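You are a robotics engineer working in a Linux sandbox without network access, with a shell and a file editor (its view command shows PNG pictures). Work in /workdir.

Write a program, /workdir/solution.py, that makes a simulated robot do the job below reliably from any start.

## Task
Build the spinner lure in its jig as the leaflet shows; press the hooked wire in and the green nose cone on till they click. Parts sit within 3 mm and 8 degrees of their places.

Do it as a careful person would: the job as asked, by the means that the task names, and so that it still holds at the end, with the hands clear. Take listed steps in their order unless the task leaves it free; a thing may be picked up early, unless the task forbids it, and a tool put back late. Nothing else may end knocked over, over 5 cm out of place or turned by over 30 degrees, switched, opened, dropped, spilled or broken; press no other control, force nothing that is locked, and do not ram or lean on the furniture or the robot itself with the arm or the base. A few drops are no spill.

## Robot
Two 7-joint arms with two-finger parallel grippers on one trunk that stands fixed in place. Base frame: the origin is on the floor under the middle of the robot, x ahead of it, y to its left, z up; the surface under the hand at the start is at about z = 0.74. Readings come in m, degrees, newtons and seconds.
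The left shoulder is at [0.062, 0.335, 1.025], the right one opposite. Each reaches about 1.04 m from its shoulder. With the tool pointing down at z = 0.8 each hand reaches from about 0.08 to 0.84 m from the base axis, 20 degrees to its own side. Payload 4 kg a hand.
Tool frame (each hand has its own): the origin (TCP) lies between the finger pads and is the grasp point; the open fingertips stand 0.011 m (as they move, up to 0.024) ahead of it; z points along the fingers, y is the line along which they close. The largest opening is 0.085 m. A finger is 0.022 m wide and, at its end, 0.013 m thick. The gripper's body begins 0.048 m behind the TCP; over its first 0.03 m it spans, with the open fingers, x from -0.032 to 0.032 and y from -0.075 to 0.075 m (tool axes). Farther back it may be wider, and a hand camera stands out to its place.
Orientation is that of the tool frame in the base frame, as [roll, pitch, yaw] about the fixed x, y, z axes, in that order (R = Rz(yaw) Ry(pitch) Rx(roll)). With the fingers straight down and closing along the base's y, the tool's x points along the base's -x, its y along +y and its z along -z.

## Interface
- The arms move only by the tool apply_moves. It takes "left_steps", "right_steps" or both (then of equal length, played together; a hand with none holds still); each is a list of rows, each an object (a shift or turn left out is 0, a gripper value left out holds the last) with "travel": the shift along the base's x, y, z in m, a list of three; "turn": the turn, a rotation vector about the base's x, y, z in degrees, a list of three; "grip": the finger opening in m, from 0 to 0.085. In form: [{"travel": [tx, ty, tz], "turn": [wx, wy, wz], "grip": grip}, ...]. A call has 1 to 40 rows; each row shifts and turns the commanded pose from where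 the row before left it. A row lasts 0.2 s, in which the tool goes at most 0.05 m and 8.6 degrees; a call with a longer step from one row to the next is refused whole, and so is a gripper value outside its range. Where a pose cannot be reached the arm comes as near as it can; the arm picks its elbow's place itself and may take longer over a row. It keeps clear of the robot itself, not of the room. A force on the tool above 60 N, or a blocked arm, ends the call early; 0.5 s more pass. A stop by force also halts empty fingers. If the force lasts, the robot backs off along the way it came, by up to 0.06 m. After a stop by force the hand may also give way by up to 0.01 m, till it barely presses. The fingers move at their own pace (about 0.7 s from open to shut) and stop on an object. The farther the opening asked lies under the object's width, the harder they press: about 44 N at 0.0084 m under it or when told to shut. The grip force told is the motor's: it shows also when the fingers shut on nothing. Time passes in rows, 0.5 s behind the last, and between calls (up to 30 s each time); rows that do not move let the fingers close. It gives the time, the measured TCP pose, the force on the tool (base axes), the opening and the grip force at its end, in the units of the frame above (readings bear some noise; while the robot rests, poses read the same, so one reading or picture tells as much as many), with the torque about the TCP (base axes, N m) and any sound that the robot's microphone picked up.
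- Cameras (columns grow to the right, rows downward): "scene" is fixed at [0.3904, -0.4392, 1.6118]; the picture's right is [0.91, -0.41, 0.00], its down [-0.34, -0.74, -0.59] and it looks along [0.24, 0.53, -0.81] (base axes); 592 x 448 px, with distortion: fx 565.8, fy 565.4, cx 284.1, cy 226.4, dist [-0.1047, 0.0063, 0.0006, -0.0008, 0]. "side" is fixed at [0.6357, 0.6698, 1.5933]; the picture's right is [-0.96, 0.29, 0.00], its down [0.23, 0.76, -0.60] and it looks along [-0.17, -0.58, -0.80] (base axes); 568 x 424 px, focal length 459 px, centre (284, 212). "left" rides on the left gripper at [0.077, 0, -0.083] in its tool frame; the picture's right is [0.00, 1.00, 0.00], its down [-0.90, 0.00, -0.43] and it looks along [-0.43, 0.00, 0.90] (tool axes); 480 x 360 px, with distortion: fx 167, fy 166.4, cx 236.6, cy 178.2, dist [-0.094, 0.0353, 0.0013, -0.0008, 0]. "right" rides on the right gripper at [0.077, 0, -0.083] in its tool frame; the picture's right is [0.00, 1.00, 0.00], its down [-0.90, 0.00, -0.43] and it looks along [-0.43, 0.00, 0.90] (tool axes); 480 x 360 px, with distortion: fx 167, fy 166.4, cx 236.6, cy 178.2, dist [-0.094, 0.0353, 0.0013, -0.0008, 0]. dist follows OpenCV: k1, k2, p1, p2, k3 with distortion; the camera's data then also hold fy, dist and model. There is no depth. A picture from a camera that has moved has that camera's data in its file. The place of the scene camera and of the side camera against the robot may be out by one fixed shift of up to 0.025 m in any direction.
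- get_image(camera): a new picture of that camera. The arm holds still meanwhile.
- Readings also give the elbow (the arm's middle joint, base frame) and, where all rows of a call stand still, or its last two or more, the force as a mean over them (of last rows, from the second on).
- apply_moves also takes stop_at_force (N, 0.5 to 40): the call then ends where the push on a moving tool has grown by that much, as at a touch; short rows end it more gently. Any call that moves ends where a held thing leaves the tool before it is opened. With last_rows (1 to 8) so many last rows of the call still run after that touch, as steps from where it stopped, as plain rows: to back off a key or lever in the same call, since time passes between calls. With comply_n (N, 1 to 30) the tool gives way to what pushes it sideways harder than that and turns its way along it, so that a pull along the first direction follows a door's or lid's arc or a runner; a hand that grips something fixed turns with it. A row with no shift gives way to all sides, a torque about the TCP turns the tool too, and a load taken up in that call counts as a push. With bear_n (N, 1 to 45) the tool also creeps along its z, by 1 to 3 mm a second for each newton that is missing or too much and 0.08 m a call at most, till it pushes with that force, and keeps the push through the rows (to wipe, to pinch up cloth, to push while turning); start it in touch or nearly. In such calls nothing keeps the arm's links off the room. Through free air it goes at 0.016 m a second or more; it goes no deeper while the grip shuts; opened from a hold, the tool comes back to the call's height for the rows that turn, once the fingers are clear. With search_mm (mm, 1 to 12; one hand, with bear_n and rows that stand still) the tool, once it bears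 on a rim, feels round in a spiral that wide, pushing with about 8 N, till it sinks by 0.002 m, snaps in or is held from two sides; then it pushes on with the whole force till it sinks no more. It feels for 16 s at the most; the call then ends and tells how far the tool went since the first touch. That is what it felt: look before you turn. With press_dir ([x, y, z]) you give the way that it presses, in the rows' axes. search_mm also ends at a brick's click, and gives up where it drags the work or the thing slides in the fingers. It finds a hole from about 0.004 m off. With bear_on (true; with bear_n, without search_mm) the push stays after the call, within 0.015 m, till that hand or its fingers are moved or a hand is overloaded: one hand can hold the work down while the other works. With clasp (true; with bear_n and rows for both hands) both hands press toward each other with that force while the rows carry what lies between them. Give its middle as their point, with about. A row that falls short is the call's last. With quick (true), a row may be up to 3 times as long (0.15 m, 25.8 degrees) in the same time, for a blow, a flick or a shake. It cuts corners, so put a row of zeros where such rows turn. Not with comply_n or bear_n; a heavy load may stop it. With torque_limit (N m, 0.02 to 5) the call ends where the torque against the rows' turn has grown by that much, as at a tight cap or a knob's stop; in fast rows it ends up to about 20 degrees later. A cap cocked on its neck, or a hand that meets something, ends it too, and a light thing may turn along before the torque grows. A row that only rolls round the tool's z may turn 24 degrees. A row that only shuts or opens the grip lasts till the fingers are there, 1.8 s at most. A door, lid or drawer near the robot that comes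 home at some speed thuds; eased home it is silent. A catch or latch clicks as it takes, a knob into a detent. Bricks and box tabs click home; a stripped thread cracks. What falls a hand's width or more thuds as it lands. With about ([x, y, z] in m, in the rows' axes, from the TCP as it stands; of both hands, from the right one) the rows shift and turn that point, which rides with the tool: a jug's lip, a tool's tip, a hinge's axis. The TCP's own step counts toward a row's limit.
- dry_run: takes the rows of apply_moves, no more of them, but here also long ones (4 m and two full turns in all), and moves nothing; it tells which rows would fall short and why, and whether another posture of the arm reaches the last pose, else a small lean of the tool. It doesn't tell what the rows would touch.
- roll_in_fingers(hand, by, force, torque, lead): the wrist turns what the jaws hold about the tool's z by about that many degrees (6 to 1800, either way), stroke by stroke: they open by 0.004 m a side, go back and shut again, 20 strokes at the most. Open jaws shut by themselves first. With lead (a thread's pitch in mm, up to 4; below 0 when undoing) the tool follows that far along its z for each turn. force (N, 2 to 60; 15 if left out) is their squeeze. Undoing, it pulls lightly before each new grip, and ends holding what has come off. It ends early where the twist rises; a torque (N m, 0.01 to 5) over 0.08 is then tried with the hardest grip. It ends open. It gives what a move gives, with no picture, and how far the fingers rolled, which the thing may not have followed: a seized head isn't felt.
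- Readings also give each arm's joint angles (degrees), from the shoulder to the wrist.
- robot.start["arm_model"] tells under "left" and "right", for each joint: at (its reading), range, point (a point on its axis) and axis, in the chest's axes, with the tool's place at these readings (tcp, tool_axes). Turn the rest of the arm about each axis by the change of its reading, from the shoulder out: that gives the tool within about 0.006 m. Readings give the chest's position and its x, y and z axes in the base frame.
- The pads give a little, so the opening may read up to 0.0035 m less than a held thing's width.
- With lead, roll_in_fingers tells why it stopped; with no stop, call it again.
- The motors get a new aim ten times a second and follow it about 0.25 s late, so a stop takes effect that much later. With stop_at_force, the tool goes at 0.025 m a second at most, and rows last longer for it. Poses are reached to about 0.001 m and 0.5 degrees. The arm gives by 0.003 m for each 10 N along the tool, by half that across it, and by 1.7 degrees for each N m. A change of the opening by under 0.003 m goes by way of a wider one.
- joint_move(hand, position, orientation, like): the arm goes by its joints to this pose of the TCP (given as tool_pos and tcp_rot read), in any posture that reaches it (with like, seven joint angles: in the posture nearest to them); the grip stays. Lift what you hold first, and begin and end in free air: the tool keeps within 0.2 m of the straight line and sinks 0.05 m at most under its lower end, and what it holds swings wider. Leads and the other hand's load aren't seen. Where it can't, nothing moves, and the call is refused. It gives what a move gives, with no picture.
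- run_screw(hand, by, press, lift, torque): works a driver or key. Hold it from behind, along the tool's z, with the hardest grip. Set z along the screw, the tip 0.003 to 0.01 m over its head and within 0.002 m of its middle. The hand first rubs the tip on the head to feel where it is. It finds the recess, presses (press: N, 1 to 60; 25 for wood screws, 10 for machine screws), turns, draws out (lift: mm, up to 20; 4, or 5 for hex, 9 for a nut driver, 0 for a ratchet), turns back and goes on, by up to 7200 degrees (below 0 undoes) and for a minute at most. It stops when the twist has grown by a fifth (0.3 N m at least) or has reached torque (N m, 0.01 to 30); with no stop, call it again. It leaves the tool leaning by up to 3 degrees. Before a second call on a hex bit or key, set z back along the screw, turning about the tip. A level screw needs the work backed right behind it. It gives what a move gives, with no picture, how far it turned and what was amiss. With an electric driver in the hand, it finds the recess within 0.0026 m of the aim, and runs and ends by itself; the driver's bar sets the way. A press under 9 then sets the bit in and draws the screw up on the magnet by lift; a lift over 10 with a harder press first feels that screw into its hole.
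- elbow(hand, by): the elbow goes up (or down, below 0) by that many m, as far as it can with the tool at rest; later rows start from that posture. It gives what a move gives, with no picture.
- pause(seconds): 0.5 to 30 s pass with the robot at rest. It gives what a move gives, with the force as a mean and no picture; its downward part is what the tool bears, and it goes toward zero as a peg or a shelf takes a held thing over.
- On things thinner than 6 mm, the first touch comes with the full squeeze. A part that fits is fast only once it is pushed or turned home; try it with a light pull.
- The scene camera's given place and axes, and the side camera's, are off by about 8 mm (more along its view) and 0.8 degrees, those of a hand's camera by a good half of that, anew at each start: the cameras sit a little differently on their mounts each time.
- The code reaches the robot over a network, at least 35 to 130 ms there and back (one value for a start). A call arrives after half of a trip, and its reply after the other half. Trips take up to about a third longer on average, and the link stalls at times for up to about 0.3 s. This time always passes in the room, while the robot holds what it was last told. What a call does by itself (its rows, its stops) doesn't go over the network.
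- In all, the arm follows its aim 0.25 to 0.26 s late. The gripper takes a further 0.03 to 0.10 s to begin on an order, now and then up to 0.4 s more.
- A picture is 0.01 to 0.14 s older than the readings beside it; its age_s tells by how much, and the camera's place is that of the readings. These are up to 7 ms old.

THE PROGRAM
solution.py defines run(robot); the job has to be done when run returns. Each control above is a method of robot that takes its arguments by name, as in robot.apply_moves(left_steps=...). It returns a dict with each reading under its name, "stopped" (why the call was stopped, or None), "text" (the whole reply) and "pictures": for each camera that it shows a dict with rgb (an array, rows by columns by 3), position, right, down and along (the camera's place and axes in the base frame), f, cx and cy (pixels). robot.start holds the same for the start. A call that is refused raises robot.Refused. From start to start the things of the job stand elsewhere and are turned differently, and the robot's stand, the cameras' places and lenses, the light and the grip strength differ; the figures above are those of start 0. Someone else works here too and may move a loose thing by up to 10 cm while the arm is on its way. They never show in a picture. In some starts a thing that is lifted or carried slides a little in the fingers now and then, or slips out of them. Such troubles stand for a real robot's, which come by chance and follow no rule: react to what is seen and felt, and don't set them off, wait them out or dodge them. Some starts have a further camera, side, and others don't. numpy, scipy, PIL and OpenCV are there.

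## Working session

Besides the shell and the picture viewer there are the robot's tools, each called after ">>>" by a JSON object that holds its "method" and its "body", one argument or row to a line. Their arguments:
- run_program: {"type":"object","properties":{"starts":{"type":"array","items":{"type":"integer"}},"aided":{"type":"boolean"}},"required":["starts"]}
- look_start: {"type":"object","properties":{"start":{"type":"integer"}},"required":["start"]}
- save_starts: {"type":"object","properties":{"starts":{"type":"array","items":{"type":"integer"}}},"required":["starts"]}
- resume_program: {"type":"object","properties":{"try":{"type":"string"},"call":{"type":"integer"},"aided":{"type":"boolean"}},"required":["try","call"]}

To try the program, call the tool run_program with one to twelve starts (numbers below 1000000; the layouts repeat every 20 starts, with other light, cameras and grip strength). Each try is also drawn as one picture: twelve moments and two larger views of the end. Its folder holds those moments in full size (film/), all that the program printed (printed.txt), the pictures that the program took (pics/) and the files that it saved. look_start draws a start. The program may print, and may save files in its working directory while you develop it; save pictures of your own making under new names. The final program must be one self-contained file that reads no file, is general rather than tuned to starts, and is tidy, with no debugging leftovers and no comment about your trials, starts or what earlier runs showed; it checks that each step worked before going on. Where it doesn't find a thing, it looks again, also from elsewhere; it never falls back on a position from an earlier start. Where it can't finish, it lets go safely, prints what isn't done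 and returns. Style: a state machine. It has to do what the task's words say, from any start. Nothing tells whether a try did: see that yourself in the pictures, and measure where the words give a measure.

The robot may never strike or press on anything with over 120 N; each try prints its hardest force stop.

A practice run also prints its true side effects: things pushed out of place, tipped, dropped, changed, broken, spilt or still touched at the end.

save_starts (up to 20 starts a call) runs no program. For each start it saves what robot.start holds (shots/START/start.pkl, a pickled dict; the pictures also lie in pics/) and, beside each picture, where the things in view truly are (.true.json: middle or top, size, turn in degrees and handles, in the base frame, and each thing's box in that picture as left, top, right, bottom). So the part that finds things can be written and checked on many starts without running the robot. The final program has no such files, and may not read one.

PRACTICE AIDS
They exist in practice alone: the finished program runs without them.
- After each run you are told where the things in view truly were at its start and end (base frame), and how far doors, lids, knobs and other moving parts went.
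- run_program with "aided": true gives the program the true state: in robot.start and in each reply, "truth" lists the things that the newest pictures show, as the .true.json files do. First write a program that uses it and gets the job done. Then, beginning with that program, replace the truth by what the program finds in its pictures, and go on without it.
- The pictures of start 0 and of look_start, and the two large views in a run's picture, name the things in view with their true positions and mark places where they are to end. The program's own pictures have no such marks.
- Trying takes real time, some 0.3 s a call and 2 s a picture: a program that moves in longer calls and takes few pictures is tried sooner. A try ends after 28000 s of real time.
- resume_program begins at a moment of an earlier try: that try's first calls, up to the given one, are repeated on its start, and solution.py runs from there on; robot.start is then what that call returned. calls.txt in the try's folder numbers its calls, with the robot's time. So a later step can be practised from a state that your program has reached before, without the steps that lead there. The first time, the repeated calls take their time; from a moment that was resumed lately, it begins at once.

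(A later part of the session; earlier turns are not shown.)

```bash
cd /workdir/dev; cat a_base.py b_motion.py
```

```text
import contextlib
import copy
import itertools

import numpy as np
import cv2
from scipy import ndimage
from scipy.optimize import least_squares
from scipy.spatial.transform import Rotation

MM = 0.001
EX, EY, UP = np.eye(3)


class Trouble(Exception):
    """A step did not work; the state machine decides how to go on."""


class NoWay(Trouble):
    """An arm has no free way to a pose, and has not moved."""


# ------------------------------------------------------------------ geometry

def unit(v):
    v = np.asarray(v, float)
    return v / np.maximum(np.linalg.norm(v, axis=-1, keepdims=True), 1e-12)


def norm(v):
    return np.linalg.norm(v, axis=-1)


def turn(axis, degrees):
    return Rotation.from_rotvec(unit(axis) * np.radians(degrees)).as_matrix()


def rotvec(v):
    return cv2.Rodrigues(np.asarray(v, float))[0]


def turn_between(start, end):
    """The rotation vector, in degrees, that takes one orientation to another."""
    return Rotation.from_matrix(end @ start.T).as_rotvec(degrees=True)


def angle(a, b):
    return np.degrees(np.arccos(np.clip(np.sum(unit(a) * unit(b), -1), -1, 1)))


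def swing(a, b):
    """The smallest rotation that takes direction a to direction b."""
    axis = np.cross(a, b)
    return turn(axis if norm(axis) > 1e-9 else across(a), angle(a, b))


def across(v):
    return unit(np.cross(v, EX if abs(unit(v)[0]) < 0.8 else EY))


def level(heading):
    return np.array([np.cos(np.radians(heading)), np.sin(np.radians(heading)), 0.0])


def bearing(heading, slant):
    """The direction that leans from straight up toward a heading."""
    return level(heading) * np.sin(np.radians(slant)) + UP * np.cos(np.radians(slant))


def heading_of(v):
    return np.degrees(np.arctan2(v[1], v[0]))


def frame(z, x):
    """Axes with this z, and with x as near as may be to the one given."""
    z = unit(z)
    y = unit(np.cross(z, x))
    return np.column_stack([np.cross(y, z), y, z])


def leaning(heading, tilt):
    """Tool axes with the fingers leaning toward a heading and the camera on that side."""
    return turn(UP, heading) @ turn(EY, -tilt) @ np.diag([1.0, -1.0, -1.0])


class Pose:
    def __init__(self, p, R=None):
        self.p = np.array(p, float)
        self.R = np.eye(3) if R is None else np.array(R, float)

    def __matmul__(self, other):
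        return Pose(self.out(other.p), self.R @ other.R)

    def inv(self):
        return Pose(-self.p @ self.R, self.R.T)

    def out(self, points):
        return np.asarray(points) @ self.R.T + self.p

    def into(self, points):
        return (np.asarray(points) - self.p) @ self.R

    def moved(self, shift):
        return Pose(self.p + shift, self.R)

    def nudged(self, step):
        """Shifted and turned about its own origin, both along the outer axes."""
        return Pose(self.p + step[:3], rotvec(step[3:6]) @ self.R)

    @property
    def x(self):
        return self.R[:, 0]

    @property
    def y(self):
        return self.R[:, 1]

    @property
    def z(self):
        return self.R[:, 2]


# ---------------------------------------------------------------- kinematics

WIDEST, ALL_ROUND = 0.085, range(-180, 180, 20)
LENS, LENS_DIP = Pose([0.077, 0, -0.083], frame([-0.43, 0, 0.903], EY)), 25.5
HAND_BALLS = np.array(
    [[0, y, -0.05, 0.027] for y in (-0.05, 0.05)]
    + [[0, y, -0.072, 0.036] for y in (-0.02, 0.02)]
    + [[0, 0, z, 0.047] for z in (-0.11, -0.15, -0.19, -0.23, -0.27)]
    + [[0.079, 0, -0.092, 0.024], [0.055, 0, -0.115, 0.018], [-0.058, 0, -0.10, 0.025]]
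    + [[0.058, y, -0.165, 0.028] for y in (-0.028, 0.028)])


def tip_reach(gap):
    """How far the fingertips stand ahead of the TCP at an opening."""
    return np.interp(gap, [0, 0.02, 0.04, 0.06, 0.085], [0.024, 0.0235, 0.022, 0.0185, 0.011])


def hand_balls(gap):
    """Balls (x, y, z, radius) in the tool frame that cover the hand, the first four its fingers' ends."""
    fingers = [[0, side * (gap / 2 + out), tip_reach(gap) - back, radius]
               for back, out, radius in ((0.009, 0.005, 0.012), (0.027, 0.006, 0.013), (0.052, 0.012, 0.018))
               for side in (-1, 1)]
    return np.vstack([fingers, HAND_BALLS])


def finger_boxes(gap):
    """The middles of both fingers' ends in the tool frame, and their half size."""
    return (np.array([[0, side * (gap / 2 + 0.0065), tip_reach(gap) - 0.02] for side in (-1, 1)]),
            np.array([0.011, 0.0065, 0.02]))


def spin(axis, angles):
    """Rotations by many angles (radians) about one axis."""
    k = np.cross(np.eye(3), axis)
    angles = np.asarray(angles)[..., None, None]
    return np.eye(3) + np.sin(angles) * k + (1 - np.cos(angles)) * (k @ k)


def zyz(R, sign):
    return (np.arctan2(sign * R[..., 1, 2], sign * R[..., 0, 2]),
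            sign * np.arccos(np.clip(R[..., 2, 2], -1, 1)),
            np.arctan2(sign * R[..., 2, 1], -sign * R[..., 2, 0]))


class Kinematics:
    """One arm: where its links are at given joint angles, and which angles reach a pose."""

    def __init__(self, model, chest):
        self.at = np.array(model["at"])
        self.low, self.high = np.array(model["range"]).T
        self.points = chest.out(model["point"])
        self.axes = unit(np.array(model["axis"]) @ chest.R.T)
        x, _, z = np.array(model["tool_axes"])
        self.tool = chest @ Pose(model["tcp"], frame(z, x))
        points, axes, tcp, R = (a[0] for a in self.forward(np.zeros(7)))
        self.signs = np.sign([a[2] if i % 2 == 0 else a[1] for i, a in enumerate(axes)])
        self.shoulder = np.array([*points[0, :2], points[1, 2]])
        self.upper, self.fore, self.hand = np.diff([*points[[1, 3, 5], 2], tcp[2]])
        self.upright = R

    def forward(self, q):
        q = np.atleast_2d(q)
        R, p = np.tile(np.eye(3), (len(q), 1, 1)), np.zeros((len(q), 3))
        points, axes = [], []
        for point, axis, change in zip(self.points, self.axes, np.radians(q - self.at).T):
            points.append(R @ point + p)
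            axes.append(R @ axis)
            R = R @ spin(axis, change)
            p = points[-1] - R @ point
        return np.stack(points, 1), np.stack(axes, 1), R @ self.tool.p + p, R @ self.tool.R

    def pose(self, q):
        _, _, p, R = self.forward(q)
        return Pose(p[0], R[0])

    def balls(self, q, carried):
        """Balls that cover the arm and what it carries, for each row of joint angles."""
        points, _, p, R = self.forward(q)
        links = [points[:, a] + t * (points[:, a + 2] - points[:, a])
                 for a in (1, 3) for t in (0.2, 0.4, 0.6, 0.8, 1.0)]
        centres = np.concatenate([p[:, None] + carried[:, :3] @ R.transpose(0, 2, 1), np.stack(links, 1)], 1)
        return centres, np.r_[carried[:, 3], np.full(len(links), 0.06)]

    def postures(self, pose):
        """Joint angles that about reach a pose, with a cost for each, the easiest first."""
        reach = pose.p - self.hand * pose.z - self.shoulder
        length = norm(reach)
        bend = (length ** 2 - self.upper ** 2 - self.fore ** 2) / (2 * self.upper * self.fore)
        if not -0.75 < bend < 0.92:
            return np.zeros((0, 7)), np.zeros(0)
        bend = np.arccos(bend)
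        swivel = np.arange(-80.0, 81.0, 8.0)
        along = (self.upper ** 2 - self.fore ** 2 + length ** 2) / (2 * length)
        raised = spin(unit(reach), np.radians(swivel)) @ frame(reach, UP)[:, 0]
        elbow = along * unit(reach) + np.sqrt(self.upper ** 2 - along ** 2) * raised
        hinge = unit(np.cross(elbow, reach))
        upper = np.stack([np.cross(hinge, unit(elbow)), hinge, unit(elbow)], -1)
        wrist = (upper @ spin(EY, bend)).transpose(0, 2, 1) @ pose.R @ self.upright.T
        q = np.vstack([np.stack([*zyz(upper, 1), np.full(len(swivel), bend), *zyz(wrist, sign)], -1)
                       for sign in (1, -1)])
        q = np.degrees(q) * self.signs
        margin = np.minimum(q - self.low, self.high - q)
        outward = -20 * np.sign(self.shoulder[1])
        cost = (np.sum(np.clip(1 - margin / 35, 0, None) ** 2, 1) * 3
                + 3 * np.clip(1 - np.abs(q[:, 5]) / 35, 0, None) ** 2
                + 2 * np.clip(1 - np.abs(q[:, 1]) / 20, 0, None) ** 2
                + ((np.tile(swivel, 2) - outward) / 60) ** 2)
        order = [i for i in np.argsort(cost) if margin[i].min() > 7]
        return q[order], cost[order]

    def refined(self, q, pose):
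        """The joint angles near q that reach the pose exactly, or None."""
        q = np.array(q, float)
        for _ in range(12):
            points, axes, p, R = (a[0] for a in self.forward(q))
            error = np.r_[pose.p - p, 0.3 * np.radians(turn_between(R, pose.R))]
            if norm(error) < 0.3 * MM:
                return q if np.all((q > self.low + 3) & (q < self.high - 3)) else None
            J = np.vstack([np.cross(axes, p - points).T, 0.3 * axes.T])
            q += np.degrees(J.T @ np.linalg.solve(J @ J.T + 1e-4 * np.eye(6), error))
        return None


# ------------------------------------------------------------------ obstacles

def box_distance(local, half):
    over = np.abs(local) - half
    return norm(np.maximum(over, 0)) + np.minimum(over.max(-1), 0)


def behind_box(eye, points, pose, half):
    """Which points a box hides from an eye."""
    start, way = pose.into(eye), (points - eye) @ pose.R + 1e-9
    ends = (-half - start) / way, (half - start) / way
    return np.maximum(np.minimum(*ends).max(-1), 0) < np.minimum(np.maximum(*ends).min(-1), 1)


def balls_at(pose, balls):
    return np.column_stack([pose.out(balls[:, :3]), balls[:, 3]])


class Room:
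    """What the arms have to keep clear of: the table, and boxes that stand on it."""

    def __init__(self, table_z):
        self.table_z = table_z
        self.boxes, self.screens = {}, {}

    def put(self, name, pose, size):
        self.boxes[name] = (pose, np.asarray(size) / 2)

    def distances(self, points, skip=()):
        """How far points are from the table and from each box."""
        return [points[..., 2] - self.table_z] + [box_distance(pose.into(points), half)
                                                  for name, (pose, half) in self.boxes.items() if name not in skip]

    def distance(self, points, skip=()):
        return np.min(self.distances(points, skip), 0)

    def near(self, point, within):
        """The room with no more than its solid things near a point."""
        room = copy.copy(self)
        room.boxes = {name: (pose, half) for name, (pose, half) in self.boxes.items()
                      if name != "parts" and box_distance(pose.into(point), half) < within}
        return room

    def hides(self, eye, point):
        """Whether a point lies behind the jig or the board's wooden block."""
        return any(behind_box(eye, point, pose, half) and box_distance(pose.into(point), half) > 0
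                   for name, (pose, half) in self.boxes.items() if name in ("plate", "block", "holder"))

    def put_screens(self, poses, size):
        """Replace the boxes that also block the cameras' view."""
        solids = {name: box for name, box in self.boxes.items() if name not in self.screens}
        self.screens = {f"screen {number}": (pose, size / 2) for number, pose in enumerate(poses)}
        self.boxes = solids | self.screens


# --------------------------------------------------------------------- motion

class Arm:
    """One arm with its gripper: planned moves, straight moves and the latest readings."""

    def __init__(self, robot, side, room):
        start = robot.start
        self.robot, self.side, self.room, self.other = robot, side, room, None
        chest = Pose(start["chest position"], np.array(start["chest axes"]).T)
        self.kin = Kinematics(start["arm_model"][side], chest)
        self.thing, self.held, self.width, self.dropped = None, None, 0, False
        self.lens, self.open_view, self.sounds = LENS, None, ""
        self.note_readings(start)
        self.aim = self.pose

    def note_readings(self, reply):
        side, stop = self.side, str(reply.get("stopped"))
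        self.dropped |= f"({side} hand)" in stop and "left the tool" in stop
        self.pose = Pose(reply[side + "_tool_pos"],
                         Rotation.from_euler("xyz", reply[side + "_tcp_rot"], degrees=True).as_matrix())
        self.q = np.array(reply[side + "_joint angles"])
        self.gap = reply[side + "_finger_gap"]
        self.force = np.array(reply[side + "_wrist_force"])

    def read(self, reply):
        self.sounds += str(reply.get("heard") or "")
        self.note_readings(reply)
        self.other.note_readings(reply)
        return reply

    def imagined(self, q, gap):
        """This arm, with empty fingers, at other joint angles."""
        arm = copy.copy(self)
        arm.q, arm.gap, arm.thing = q, gap, None
        return arm

    def hold(self, pose):
        """Note that the held thing is now at this pose."""
        self.held = self.pose.inv() @ pose

    @property
    def load(self):
        """Where the held thing is."""
        return self.pose @ self.held

    def tool_for(self, pose):
        """The tool's pose that puts the held thing at a pose."""
        return pose @ self.held.inv()

    def balls(self, q, gap=None):
        carried = [] if self.thing is None else [balls_at(self.held, self.thing.balls[::3])]
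        return self.kin.balls(q, np.vstack([hand_balls(self.gap if gap is None else gap), *carried]))

    def shape(self):
        """Balls that cover this arm where it now is, and boxes for its fingers' ends."""
        centres, radii = self.kin.balls(self.q, hand_balls(self.gap)[4:])
        middles, half = finger_boxes(self.gap)
        return (np.column_stack([centres[0] + self.pose.p - self.kin.pose(self.q).p, radii]),
                [(self.pose @ Pose(middle), half + 1.2 * MM) for middle in middles])

    def clearances(self, q, gap=None, reaching=False):
        """The room left to each obstacle at each row of joint angles; reaching, the hand may go among the parts."""
        centres, radii = self.balls(q, gap)
        others, other_radii = self.other.balls(self.other.q)
        to_arm = (norm(centres[:, :, None] - others[0]) - other_radii).min(-1) - 0.01
        posts = ([-0.02, 0], 2.0, 0.06), (self.kin.shoulder[:2], 1.0, 0.06), (self.other.kin.shoulder[:2], 1.13, 0.085)
        to_post = np.min([norm(centres[..., :2] - foot) - radius + (centres[..., 2] > top) for foot, top, radius in posts], 0)
        to_room = self.room.distances(centres, ("parts",) if reaching else ())
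        return (np.stack([to_arm, to_post, *to_room], 1) - radii)[..., 4 * reaching:].min(-1)

    def clearance(self, q, gap=None, reaching=False):
        return self.clearances(q, gap, reaching).min()

    def posture(self, pose, margin=0.008, near=None, gap=None):
        """The easiest free posture for a pose, and its cost; (None, inf) where there is none."""
        options, costs = self.kin.postures(pose)
        if near is not None and len(options):
            costs = costs + norm(options - near) / 120
        for i in np.argsort(costs)[:12]:
            q = self.kin.refined(options[i], pose)
            if q is not None and self.clearance(q, gap) > margin:
                return q, costs[i]
        return None, np.inf

    def is_free(self, way, goal, margin, widest=np.inf):
        """Whether a piece of the way to a goal keeps a margin to all things, and within a width of the straight line.

        Near the way's ends the margin is no more than the room that there is.
        """
        q = np.vstack([self.q, goal] + [np.linspace(a, b, 3 + int(np.abs(b - a).max() / 2)) for a, b in zip(way, way[1:])])
        tcp = self.kin.forward(q)[2]
        if norm((tcp[:, None] - np.linspace(tcp[0], tcp[1], 20))[..., :2]).min(1).max() > widest:
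            return False
        free, needed = self.clearances(q), margin
        for end in (0, 1):
            far = norm(tcp - tcp[end])[:, None]
            needed = np.minimum(needed, free[end] + 0.1 * far + np.clip(-free[end], 0, 0.5 * far) - 0.003)
        return bool(np.all(free > needed))

    def detours(self, goal):
        """Lists of joint angles to pass through on the way to a goal, the plainest first."""
        start, end = self.kin.pose(self.q).p, self.kin.pose(goal).p

        def via(share, rise, back):
            q, place = self.q + share * (goal - self.q), start + share * (end - start)
            axes, inward = self.kin.pose(q).R, unit((self.kin.shoulder - place) * [1, 1, 0]) * (self.thing is None)
            return self.kin.refined(q, Pose(place + rise * (UP + 0.4 * inward) - back * axes[:, 2], axes))

        yield []
        for room in (0, 0.04, 0.08, 0.14, 0.22):
            for shares in ([0.5], [0], [1], [0, 1], [0.25, 0.5, 0.75], [0, 0.25, 0.5, 0.75, 1]):
                for back in (0, room):
                    stops = [via(share, room - back, back) for share in shares]
                    if all(q is not None for q in stops):
                        yield stops

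    def explore(self, goal, margin):
        """Grow trees of free joint moves from here and from the goal. Gives the way by which they meet, or None."""
        random, trees = np.random.default_rng(0), ([[self.q]], [[goal]])
        for step in range(1500):
            tree, other = trees[step % 2], trees[1 - step % 2]
            way = tree[random.integers(len(tree))]
            q = np.clip(way[-1] + random.normal(0, random.choice([4, 10, 25]), 7), self.kin.low + 8, self.kin.high - 8)
            if self.clearance(q) > 0 and self.is_free([way[-1], q], goal, margin):
                tree.append([*way, q])
                rest = min(other, key=lambda rest: norm(rest[-1] - q))
                if self.is_free([q, rest[-1]], goal, margin):
                    return [*way, q, *rest[::-1]][::-1 if step % 2 else 1]
        return None

    def route(self, goal, margin):
        """Joint angles to pass through on a free way to the goal. A load is not swung wide if that can be helped."""
        for widest in (np.inf,) if self.thing is None else (0.05, np.inf):
            for stops in self.detours(goal):
                if self.is_free([self.q, *stops, goal], goal, margin, widest):
                    return [*stops, goal]
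        for margin in (margin, 0.01):
            way, stops = self.explore(goal, margin), []
            while way and len(way) > 1:
                skip = next((i for i in range(len(way) - 1, 1, -1) if self.is_free([way[0], way[i]], goal, margin)), 1)
                way = way[skip:]
                stops.append(way[0])
            if stops:
                return stops
        raise NoWay(f"the {self.side} arm has no free way")

    def go(self, pose, q=None, margin=0.025):
        """Go to a pose by the joints, along a way that is free."""
        if q is None:
            q, _ = self.posture(pose, near=self.q)
        if q is None:
            raise NoWay(f"the {self.side} arm does not reach {np.round(pose.p, 3)}")
        stops = self.route(q, margin)
        for stop in stops:
            self.joint_leg(stop, pose if stop is stops[-1] else self.kin.pose(stop))

    def carry(self, pose, q):
        """Take a small load to a pose, keeping it low over the table for the level part of the way."""
        goal = (pose @ self.held).p
        way = (self.load.p - goal) * [1, 1, 0]
        if norm(way) > 0.15:
            low = pose.moved(0.11 * unit(way) + (self.room.table_z + 0.08 - goal[2]) * UP)
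            low_q = self.kin.refined(q, low)
            if low_q is not None and self.clearance(low_q) > 0.012:
                with contextlib.suppress(NoWay):
                    self.go(low, low_q, 0.012)
        self.go(pose, q)

    def go_cheapest(self, options, margin, suits=lambda q, pose: True):
        """Go to the cheapest of some poses, each given with a cost. Gives that pose, or None if there is no way."""
        ranked, blocked = [], 0
        for cost, pose in options:
            postures, costs = self.kin.postures(pose)
            if len(costs):
                ranked.append((cost + (costs + norm(postures - self.q) / 120).min(), pose))
        for _, pose in sorted(ranked, key=lambda option: option[0])[:150]:
            q, _ = self.posture(pose, margin, self.q)
            if q is not None and suits(q, pose) and blocked < 6:
                try:
                    self.go(pose, q)
                    return pose
                except NoWay:
                    blocked += 1
        return None

    def joint_leg(self, q, pose, depth=0):
        """One joint move, halved where the tool would stray far from a straight line."""
        tcp = self.kin.forward(self.q + np.linspace(0, 1, 9)[:, None] * (q - self.q))[2]
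        strays = norm(tcp - np.linspace(tcp[0], tcp[-1], 9)).max() > 0.15
        sinks = tcp[:, 2].min() < min(tcp[0, 2], tcp[-1, 2]) - 0.035
        if depth >= 3 or not (strays or sinks):
            try:
                reply = self.read(self.robot.joint_move(
                    hand=self.side, position=pose.p.tolist(), like=q.tolist(),
                    orientation=Rotation.from_matrix(pose.R).as_euler("xyz", degrees=True).tolist()))
                self.aim = self.pose if reply["stopped"] else pose
                if norm(self.pose.p - pose.p) > 0.01:
                    raise Trouble(f"the {self.side} arm was stopped: {reply['stopped']}")
                return
            except self.robot.Refused as refusal:
                if depth >= 3:
                    raise Trouble(f"the {self.side} arm's move was refused: {refusal}")
        middle = (self.q + q) / 2
        self.joint_leg(middle, self.kin.pose(middle), depth + 1)
        self.joint_leg(q, pose, depth + 1)

    def rows(self, rows, **options):
        try:
            return self.read(self.robot.apply_moves(**{self.side + "_steps": rows}, **options))
        except self.robot.Refused as refusal:
            raise Trouble(f"the {self.side} arm's move was refused: {refusal}")

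    def line(self, pose, step=0.03, **options):
        """Go straight to a pose. Tells whether the move was stopped on the way."""
        shift, rotation = pose.p - self.aim.p, turn_between(self.aim.R, pose.R)
        count = int(min(40, max(1, np.ceil(norm(shift) / step), np.ceil(norm(rotation) / 6))))
        reply = self.rows([{"travel": (shift / count).tolist(), "turn": (rotation / count).tolist()}] * count,
                          **options)
        arrived = not reply["stopped"] and norm(self.pose.p - pose.p) < 0.012
        self.aim = pose if arrived else self.pose
        return not arrived

    def shift(self, by, step=0.03, **options):
        return self.line(self.aim.moved(by), step, **options)

    def creep(self, pose, step, forces=(3.5, 5)):
        """Go straight to a pose, pushing with no more than each force in turn. Tells whether the tool got there."""
        return any(not self.line(pose, step, stop_at_force=force) for force in forces)

    def settle(self, pose, within=0.4 * MM, tries=4):
        """Correct the aim till the tool is measured to be at a pose."""
        for _ in range(tries):
            rotation = turn_between(self.pose.R, pose.R)
            if norm(pose.p - self.pose.p) < within and norm(rotation) < 0.6:
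                return
            self.line(self.aim.nudged([*(pose.p - self.pose.p), *np.radians(rotation) * (norm(rotation) > 0.3)]))

    def feel_down(self):
        """Bear down lightly, feel round till the load sinks, follow it down, and take the push off again."""
        self.rows([{}], bear_n=4, search_mm=3, press_dir=[0, 0, -1])
        self.aim = self.pose
        self.shift(0.0003 * max(self.force[2], 0) * UP)

    def grip(self, opening):
        self.rows([{"grip": float(np.clip(opening, 0, WIDEST))}])

    def take(self, thing, pose, narrowest, widest):
        """Shut the fingers on a thing at this pose, whose width in the grip should lie between two bounds."""
        self.grip(0)
        self.thing, self.held = thing, thing.gripped(self.pose.inv() @ pose, self.gap)
        self.width, self.dropped = max(self.gap, narrowest), False
        if not max(narrowest - 0.002, 0.5 * narrowest - 0.0007) < self.gap < widest + 0.002:
            raise Trouble(f"the {self.side} hand has no proper hold of the {thing.name}")

    def has_hold(self):
        return self.thing is not None and not self.dropped and self.gap > 0.6 * self.width - 0.0008

    def check_hold(self):
        if not self.has_hold():
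            raise Trouble(f"the {self.thing.name} has left the {self.side} hand")

    def release(self, opening):
        self.grip(opening)
        self.thing = None

    def rise(self):
        """Go straight up till the hand is well clear of the room."""
        for _ in range(5):
            centres, radii = self.balls(self.q)
            if (self.room.distance(centres) - radii).min() > 0.015 or self.shift(0.03 * UP, stop_at_force=6):
                return

    def look(self):
        view = View(self.robot.get_image(camera=self.side)["pictures"][self.side], self)
        if self.open_view is None:
            self.open_view = view
        return view

    def look_at(self, points, distances, headings, slants, rises=(5, 18, -8)):
        """A list with a picture of some points, empty where the arm can take none.

        The camera looks toward a heading, a slant off straight down, and has the first point
        a rise above the picture's middle. What is listed first is preferred.
        """
        if self.gap < WIDEST - 0.004:
            self.grip(WIDEST)
        points, hand, options = np.atleast_2d(points), hand_balls(WIDEST), []
        for ranked in itertools.product(*map(enumerate, (distances, headings, slants, rises))):
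            ranks, (distance, heading, slant, rise) = zip(*ranked)
            axes = leaning(heading, slant + LENS_DIP - rise)
            eye = points[0] + distance * bearing(heading + 180, slant)
            tool = Pose(eye - axes @ self.lens.p, axes)
            free = (self.room.distance(tool.out(hand[:, :3])) - hand[:, 3]).min()
            if free > 0.01 and self.open_view.from_tool(tool).sees(points, 8).all():
                cost = np.dot(ranks, [1, 0.5 * (headings is not ALL_ROUND), 0.8, 0.2]) + 4 * self.room.hides(eye, points[0])
                options.append((cost, tool))
        return [self.look()] if self.go_cheapest(options, 0.01) else []
```

```bash
cd /workdir/dev; cat f_parts.py k_grasp.py g_propeller.py
```

```text
# ------------------------------------------------------------ the round parts
# A part's frame has the origin at half its height and z along its bore, toward its top.

def sphere_directions(count):
    z = np.linspace(1, -1, count)
    around = 2.399963 * np.arange(count)
    return np.column_stack([np.sqrt(1 - z * z) * np.cos(around), np.sqrt(1 - z * z) * np.sin(around), z])


AXES = sphere_directions(700)
NUDGES = np.vstack([sphere_directions(30) * size for size in (0.3, 0.65, 1)])


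def touching_planes(view, part, near):
    """Planes through the camera that touch the part's outline: normals, offsets and pixels to the metre."""
    if not view.sees(near[None], 0, solid=False)[0]:
        return None
    patches, scale = view.map(part.patches), view.scale(near)
    rays = np.array([level(a)[:2] for a in range(0, 360, 6)])
    inside = np.round(view.project(near) + np.vstack([rays * r * part.reach * scale for r in (0.2, 0.5, 0.8)]))
    counts = np.bincount(sample(patches, inside).astype(int))[1:]
    if counts.sum() < 15:
        return None
    patch = (patches == counts.argmax() + 1).astype(np.uint8)
    hull = cv2.convexHull(cv2.findNonZero(patch))
    cv2.fillConvexPoly(patch, hull, 1)
    middle = np.argwhere(patch).mean(0)[::-1]
    steps = np.arange(0, 2.5 * part.reach * scale, 0.25)
    length = 0.25 * sample(patch.astype(np.float32), middle + steps[:, None] * rays[:, None]).sum(1)
    edges, strength = falling_edges(blur(view.map(part.tinted), 0.7), middle + (length[:, None] + 0.4) * rays, rays, 2)
    length = ndimage.gaussian_filter1d(ndimage.median_filter(norm(edges - middle), 5, mode="wrap"), 0.8, mode="wrap")
    edges = middle + length[:, None] * rays
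    spots = view.camera.p + view.rays(edges) * norm(near - view.camera.p)
    good = view.sees(spots, 1) & (strength > 0.25 * np.median(strength))
    good = ndimage.minimum_filter1d(good, 3, mode="wrap")
    outward = rays[::2]
    farthest = (outward @ edges.T).argmax(1)
    outward, marks = outward[good[farthest]], edges[farthest[good[farthest]]]
    normals = unit(np.cross(view.rays(marks + outward[:, ::-1] * [-1, 1]), view.rays(marks)))
    return normals, normals @ view.camera.p, np.full(len(normals), scale)


def brightness(rgb):
    return rgb.max(-1)


def bore_evidence(view, part, middles, axes):
    """How plainly a picture shows the bore's mouth where each pose has it: dark or, seen through, without colour."""
    facing = np.sum(axes * unit(view.camera.p - middles), 1)
    mouths = view.project(middles + axes * (np.sign(facing) * (part.half - 0.002))[:, None])
    ring = np.array([level(a)[:2] for a in range(0, 360, 45)]) * view.scale(middles[0])

    def contrast(image):
        typical = np.percentile(sample(image, view.project(middles[0]) + np.vstack([ring * 0.003, ring * 0.005])), 60)
        values = np.clip(sample(image, mouths[:, None] + np.vstack([ring * 0.001, ring * 0.004])) / max(typical + 1, 1), 0, 1)
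        return np.clip(np.sort(values[:, 8:])[:, 1:5].mean(1) - values[:, :8].mean(1), 0, 1)

    seen_through = contrast(view.map(part.tinted)) * (np.abs(facing) > 0.96) * part.bored_through
    plain = np.maximum(contrast(view.map(brightness)), seen_through)
    return (plain - 0.08) * np.clip(np.abs(facing) * 4 - 1.4, 0, 1) * ((facing < 0) | part.bored_through)


def fit_round(views, part, guess, slack, unlikely=None):
    """A round part's pose from its outlines and bore, and the share of the outlines that agrees.

    slack is how far the guess may be off along its axes, and unlikely gives a cost for directions
    of the bore other than the guess's. Without it the part may lie any way, and upright is likeliest.
    """
    found = [(view, touching_planes(view, part, guess.p)) for view in views]
    found = [(view, planes) for view, planes in found if planes is not None and len(planes[0]) >= 8]
    if not found:
        return guess, 0.0
    normals, offsets, scales = (np.concatenate(a) for a in zip(*(planes for _, planes in found)))
    J = np.column_stack([normals * scales[:, None], np.ones(len(scales))])
    prior = np.zeros((4, 4))
    prior[:3, :3], prior[3, 3] = guess.R @ np.diag(1 / np.square(slack * np.ones(3))) @ guess.R.T, 10

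    def judged(axes):
        wanted = (offsets - normals @ guess.p - part.extent(axes @ normals.T)) * scales
        trust = np.ones_like(wanted)
        for width in (2.0, 0.8, 0.5, 0.5):
            weighted = trust[:, :, None] * J
            x = np.linalg.solve(weighted.transpose(0, 2, 1) @ J + prior, (wanted[:, None] @ weighted)[:, 0, :, None])[..., 0]
            error = wanted - x @ J.T
            trust = 1 / (1 + (error / width) ** 2)
        middles = guess.p + x[:, :3]
        cost = 0.25 * np.sum(np.log1p((error / 0.5) ** 2), 1) + np.sum(x @ prior * x, 1)
        cost -= 15 * sum(np.minimum(view.scale(guess.p) / 1000, 1.5) ** 2 * bore_evidence(view, part, middles, axes)
                         for view, _ in found)
        cost += unlikely(axes) if unlikely else 6 * (axes[:, 2] < -0.5)
        return cost, middles, np.mean(np.abs(error) < 0.7, 1)

    likeliest = guess.z if unlikely else UP
    axes = np.vstack([guess.z, AXES[AXES @ likeliest > (-0.05 if unlikely or part.reversible else -2)]])
    for spread in (0.08, 0.025, 0):
        cost, middles, shares = judged(axes)
        best = cost.argmin()
        axes = unit(axes[best] + spread * np.vstack([np.zeros(3), NUDGES]))
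    pose, share = Pose(middles[best], swing(guess.z, axes[0]) @ guess.R), shares[best]
    plain, middles, shares = judged(likeliest[None])
    if plain[0] < cost[best] + 2.5 or angle(pose.z, likeliest) < 12:
        pose, share = Pose(middles[0], swing(guess.z, likeliest) @ guess.R), shares[0]
    return pose, share * len(found) / max(len(found), sum(view.sees(pose.p[None], 8)[0] for view in views))


def find_round(views, part, ground):
    """The places, with scores, where a round part shows. The likeliest comes first."""
    grid = ground.grid(0.015)
    spots = blur(mosaic(views, part.coloured, grid), 3)
    found = [fit_round(views, part, Pose(grid[row, column]), 0.015)
             for row, column in summits(spots, 8, 4) if spots[row, column] > 0.1]
    return ground.ranked([(pose, share) for pose, share in found if share and 0.003 < pose.p[2] - ground.table_z < 0.035])


def pale_on_green(rgb):
    return rgb[..., 0] / (rgb[..., 1] + 10)


def fit_eye(views, pose, half):
    """A cone's pose with x in the plane of its eye, from the pictures that look along the cone."""
    above = [view for view in views if angle(view.camera.p - pose.p, pose.z) < 28 and view.sees(pose.p[None], 0)[0]]
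    if not above:
        return pose
    ring = np.array([0.003 * bearing(0, slant) + (half + 0.003) * UP for slant in np.linspace(-90, 90, 9)])
    places = pose.out(level_grid((-0.0024, -0.0024), (0.0025, 0.0025), 0, 0.0003).reshape(-1, 3))

    def paleness(points, axes):
        spots = placed(points, places, axes[None])
        return sum(view.scale(pose.p) ** 3 * sample(view.map(pale_on_green), view.project(spots)).sum(1) for view in above)

    def score(axes):
        eye, one_side, other_side = (paleness(ring + aside * EY, axes) for aside in (0, 0.002, -0.002))
        return np.max(eye - (one_side + other_side) / 2 - np.abs(one_side - other_side) / 4)

    turns = [pose.R @ turn(UP, heading) for heading in range(-90, 90)]
    return Pose(pose.p, turns[ndimage.gaussian_filter1d([score(axes) for axes in turns], 14, mode="wrap").argmax()])


# --------------------------------------------------------------------- grasps

LET_GO = 0.009


def finger_points(gap):
    """Points in the tool frame on the ends of both fingers."""
    end = [(x, y, 0) for x in np.linspace(-0.011, 0.011, 7) for y in (0, 0.005, 0.01)]
    flanks = [(x, y, z) for x in (-0.011, 0, 0.011) for y, z in ((0.013, 0.004), (0.013, 0.02), (0, 0.02), (0.016, 0.035))]
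    return np.array([[x, side * (gap / 2 + y), tip_reach(gap) - z] for side in (-1, 1) for x, y, z in end + flanks])


def pad_spots(deepest, corner=False):
    """Spots on the pads (off their middle, and back from their ends) down their middle or toward a corner."""
    depths = np.arange(deepest, 0.0008, -0.0002)
    return np.column_stack([(depths - 0.011) * corner, depths])


def inset(spots):
    """How far spots lie within the pads."""
    return np.minimum(0.011 - np.abs(spots[..., 0]), spots[..., 1])


ANY_SPOTS = np.array([(aside, depth) for aside in (0, 3, -3, 5, -5, 7, -7, 8, -8, 9, -9)
                      for depth in (8, 6, 5, 4, 3.3, 2.7, 2.1, 1.5, 1)]) * MM
ANY_SPOTS = ANY_SPOTS[np.argsort(-inset(ANY_SPOTS).round(5), kind="stable")]


def hand_room(pose, gaps, balls):
    """How far the hand stays from some balls, at these openings."""
    if len(balls) == 0:
        return np.inf
    local, least = pose.into(balls[:, :3])[:, None], np.inf
    for gap in gaps:
        middles, half = finger_boxes(gap)
        rest = hand_balls(gap)[4:]
        distances = np.hstack([box_distance(local - middles, half), norm(local - rest[:, :3]) - rest[:, 3]])
        least = min(least, (distances.min(1) - balls[:, 3]).min())
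    return least


class Grasp:
    """A way to take a thing: the tool's pose, the opening to come with and the width that is gripped."""

    def __init__(self, pose, opening, width, cost):
        self.pose, self.opening, self.cost = pose, opening, cost
        self.width = self.narrowest = width
        self.above, self.q = pose.moved(0.05 * UP), None


def pinch(room, others, point, axes, width, spots, cost=0.0):
    """A list with the best grasp of a point with these tool axes, empty where the fingers have no room.

    The point comes to the first of some spots on the pads that the room allows. others are balls
    that the hand should keep clear of.
    """
    grasps, room = [], room.near(point, 0.06 + width / 2)
    places = point - np.column_stack([spots[:, 0], np.zeros(len(spots)), tip_reach(width) - spots[:, 1]]) @ axes.T
    for spare, more in ((0.016, 0), (0.011, 0.6), (0.007, 1.1)):
        if grasps and grasps[-1].cost < cost + more:
            break
        gaps = np.linspace(width, width + spare, 3)
        fingers = np.vstack([finger_points(gap) for gap in gaps]) @ axes.T
        clear = room.distance(places[:, None] + fingers, room.screens).min(1) > 1.5 * MM
        if clear.any():
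            pose, hold = Pose(places[clear.argmax()], axes), inset(spots[clear.argmax()])
            free = min(hand_room(pose, gaps, others), room.distance(pose.p + fingers).min() + 0.0025, 0.004)
            grasps.append(Grasp(pose, width + spare, width,
                                cost + more + 10 * max(1 - hold / 0.004, 0) ** 2 + 6 * (1 - free / 0.004) ** 2))
    return sorted(grasps, key=lambda grasp: grasp.cost)[:1]


def reachable(arm, grasps, limit, onward=lambda grasp: 0.0):
    """The cheapest grasp that the arm reaches, or None; onward tells the cost of what has to follow it."""
    best, least = None, np.inf
    for grasp in sorted(grasps, key=lambda grasp: grasp.cost):
        if grasp.cost > min(least - 0.3, limit):
            break
        grasp.q, cost = arm.posture(grasp.above, 0.002, gap=grasp.opening)
        if grasp.q is None or grasp.cost + cost > least:
            continue
        low = arm.kin.refined(grasp.q, grasp.pose)
        if low is None or arm.clearance(low, grasp.opening, reaching=True) < 0.001:
            continue
        cost += grasp.cost + onward(grasp)
        if cost < least:
            best, least = grasp, cost
    return best


def layings(thing, held, gap):
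    """Tool poses that set a held thing down on the origin, each with a cost, the cheapest first."""
    options, hand = [], hand_balls(gap + LET_GO)[4:]
    fingers = np.vstack([finger_points(gap), finger_points(gap + LET_GO)])
    for axis, lean in [(EY, lean) for lean in range(-70, 71, 5)] + [(EX, lean) for lean in range(-40, 41, 5) if lean]:
        tool = Pose([0, 0, 0], turn(axis, lean) @ leaning(0, 0))
        balls = balls_at(tool @ held, thing.balls)
        foot = (balls[:, 2] - balls[:, 3]).min()
        lowest = min(foot, tool.out(fingers)[:, 2].min(), (tool.out(hand[:, :3])[:, 2] - hand[:, 3]).min() - 0.002)
        options.append((thing.unrest((tool @ held).R) + 700 * (foot - lowest) + abs(lean) / 60,
                        tool.moved(-np.array([*balls[:, :2].mean(0), lowest]))))
    return sorted(options, key=lambda option: option[0])


# -------------------------------------------------------------- the propeller
# Its frame has x along the blades.

HUB_RADIUS, HUB_HALF = 0.006, 0.007
BLADE_MIDDLE, BLADE_TIP, BLADE_PITCH = 0.021, 0.0283, 28


def blade_outline():
    """Points round the edges of both blades, with their tangents."""
    half = np.array([(8, 4.2), (11, 5.2), (14, 6.2), (17, 7.1), (20, 7.8), (23, 6.7), (25.6, 4.9), (27.5, 2.3)]) * MM
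    flat = np.vstack([half, (BLADE_TIP, 0), half[::-1] * [1, -1]])
    blade = np.column_stack([flat, np.zeros(len(flat))]) @ turn(EX, BLADE_PITCH).T
    tangents = unit(np.gradient(blade, axis=0))
    return np.vstack([blade, blade * [-1, -1, 1]]), np.vstack([tangents, tangents * [-1, -1, 1]])


BLADE_POINTS, BLADE_TANGENTS = blade_outline()
CIRCLE = np.array([level(a) for a in range(0, 360, 30)])
SECTIONS = np.eye(8)[[0] * 6 + [1] * 5 + [2] * 6 + [3] * 6 + [4] * 5 + [5] * 6
                     + [6, 6, 7, 7, 7, 6] * 2 + [6, 7, 7] * 2 + [7] * 6]


def edge_field(rgb):
    """For each pixel, how plainly an edge runs there, as a vector at twice the angle of its normal."""
    smooth = blur(rgb, 0.6)
    dx, dy = (cv2.Scharr(smooth, -1, *order) / 32 for order in ((1, 0), (0, 1)))
    field = np.stack([np.mean(dx * dx - dy * dy, -1), np.mean(2 * dx * dy, -1)], -1)
    field /= (blur(smooth.mean(-1), 2)[..., None] + 20) ** 2
    field /= norm(field)[..., None] + 0.035 ** 2
    grey = np.clip((0.5 - np.ptp(smooth, axis=-1) / (smooth.max(-1) + 10)) / 0.2, 0, 1)
    return field * ndimage.maximum_filter(grey, 3)[..., None]


def propeller_outline(eye, places, axes):
    """The edges that an eye sees of the propeller at many poses: points and tangents in its frame."""
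    toward = unit(np.einsum("ni,nij->nj", eye - places, axes))
    face, aside = np.outer(np.sign(toward[:, 2]) * HUB_HALF, UP)[:, None], unit(np.cross(UP, toward))[:, None]
    flank = [side * HUB_RADIUS * aside + z * UP for side in (-1, 1) for z in (-0.004, 0, 0.004)]
    points = np.concatenate([BLADE_POINTS + 0 * face, face + HUB_RADIUS * CIRCLE, face * 0.65 + 0.0023 * CIRCLE[::2],
                             *flank], 1)
    return points, np.vstack([BLADE_TANGENTS, np.cross(UP, CIRCLE), np.cross(UP, CIRCLE[::2]), np.tile(UP, (6, 1))])


def propeller_score(views, pose):
    """A measure, for poses near the given one, of how well the pictures show the propeller there."""
    seen = [view.sees(pose.out(propeller_outline(view.camera.p, pose.p[None], pose.R[None])[0][0]), 2)
            * min(view.scale(pose.p) / 1000, 1.5) for view in views]
    weights = np.sum(seen, 0) @ SECTIONS + 1

    def score(places, axes):
        total = np.zeros((len(places), len(weights)))
        for view, weight in zip(views, seen):
            if weight.any():
                outline = propeller_outline(view.camera.p, places, axes)
                total += along_field(view, edge_field, *outline, places, axes) * weight @ SECTIONS
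        return overall((total + 0.2) / weights)

    return score


def propeller_likeness(views, pose):
    return distinctness(propeller_score(views, pose), pose, 0.014 * EX)


def fit_propeller(views, pose, shift=0.002, lean=5, roll=8):
    """The propeller's pose near a guess, and how well the pictures bear it out."""
    spread = np.r_[shift * np.ones(3), np.radians([roll, lean, lean])]
    _, pose = climb(propeller_score(views, pose), pose, spread, 7, 160)
    _, pose = climb(propeller_score(views, pose), pose, spread / 3, 7, 120)
    return (pose if pose.z[2] > 0 else pose @ Pose([0, 0, 0], turn(EX, 180))), propeller_likeness(views, pose)


def find_propeller(views, ground):
    """The places, with scores, where two blade outlines and a hub's show. The likeliest comes first."""
    step = 0.0015
    grid = ground.grid(0.012, step)
    field, count = 0, 0.3
    for view in views:
        seen = view.sees(grid, 5) * np.clip(view.scale(grid) / 800, 0, 1) ** 2
        field, count = field + seen[..., None] * edge_field(sample(view.rgb, view.project(grid))), count + seen
    field = blur((field / count[..., None]).astype(np.float32), 0.8)
    rows, columns = field.shape[:2]
    field = np.pad(field, ((22, 22), (22, 22), (0, 0))).transpose(2, 0, 1).copy()

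    def response(points, tangents):
        cells = np.round(points[:, :2] / step).astype(int) + 22
        total = sum(a * field[0, r:r + rows, c:c + columns] + b * field[1, r:r + rows, c:c + columns]
                    for (r, c), (a, b) in zip(cells, doubled(tangents[:, 1::-1]).tolist()))
        return cv2.dilate(np.clip(total / len(points), 0, 1), np.ones((3, 3)))

    points, tangents = propeller_outline(UP, np.zeros((1, 3)), np.eye(3)[None])
    headings = np.arange(0, 180, 10)
    scores = np.array([np.prod([response(points[0, section] @ turn(UP, h).T, tangents[section] @ turn(UP, h).T) + 0.04
                                for section in SECTIONS.T > 0], 0) for h in headings])
    found = []
    for row, column in summits(blur(scores.max(0), 1) * ground.likelihood(grid), 8, 7):
        start = Pose(grid[row, column], turn(UP, headings[scores[:, row, column].argmax()]))
        near = [view for view in views if view.sees(start.p[None])[0]]
        for roll in (0, 45, -45, 90):
            pose = start @ Pose([0, 0, 0], turn(EX, roll))
            _, pose = climb(propeller_score(near, pose), pose, [0.002, 0.002, 0.003, 0.25, 0.12, 0.12], 4, 100)
            found.append((pose, propeller_likeness(near, pose)))
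    return ground.ranked([fit_propeller(views, pose) for pose, _ in ground.ranked(found)[:3]])
```

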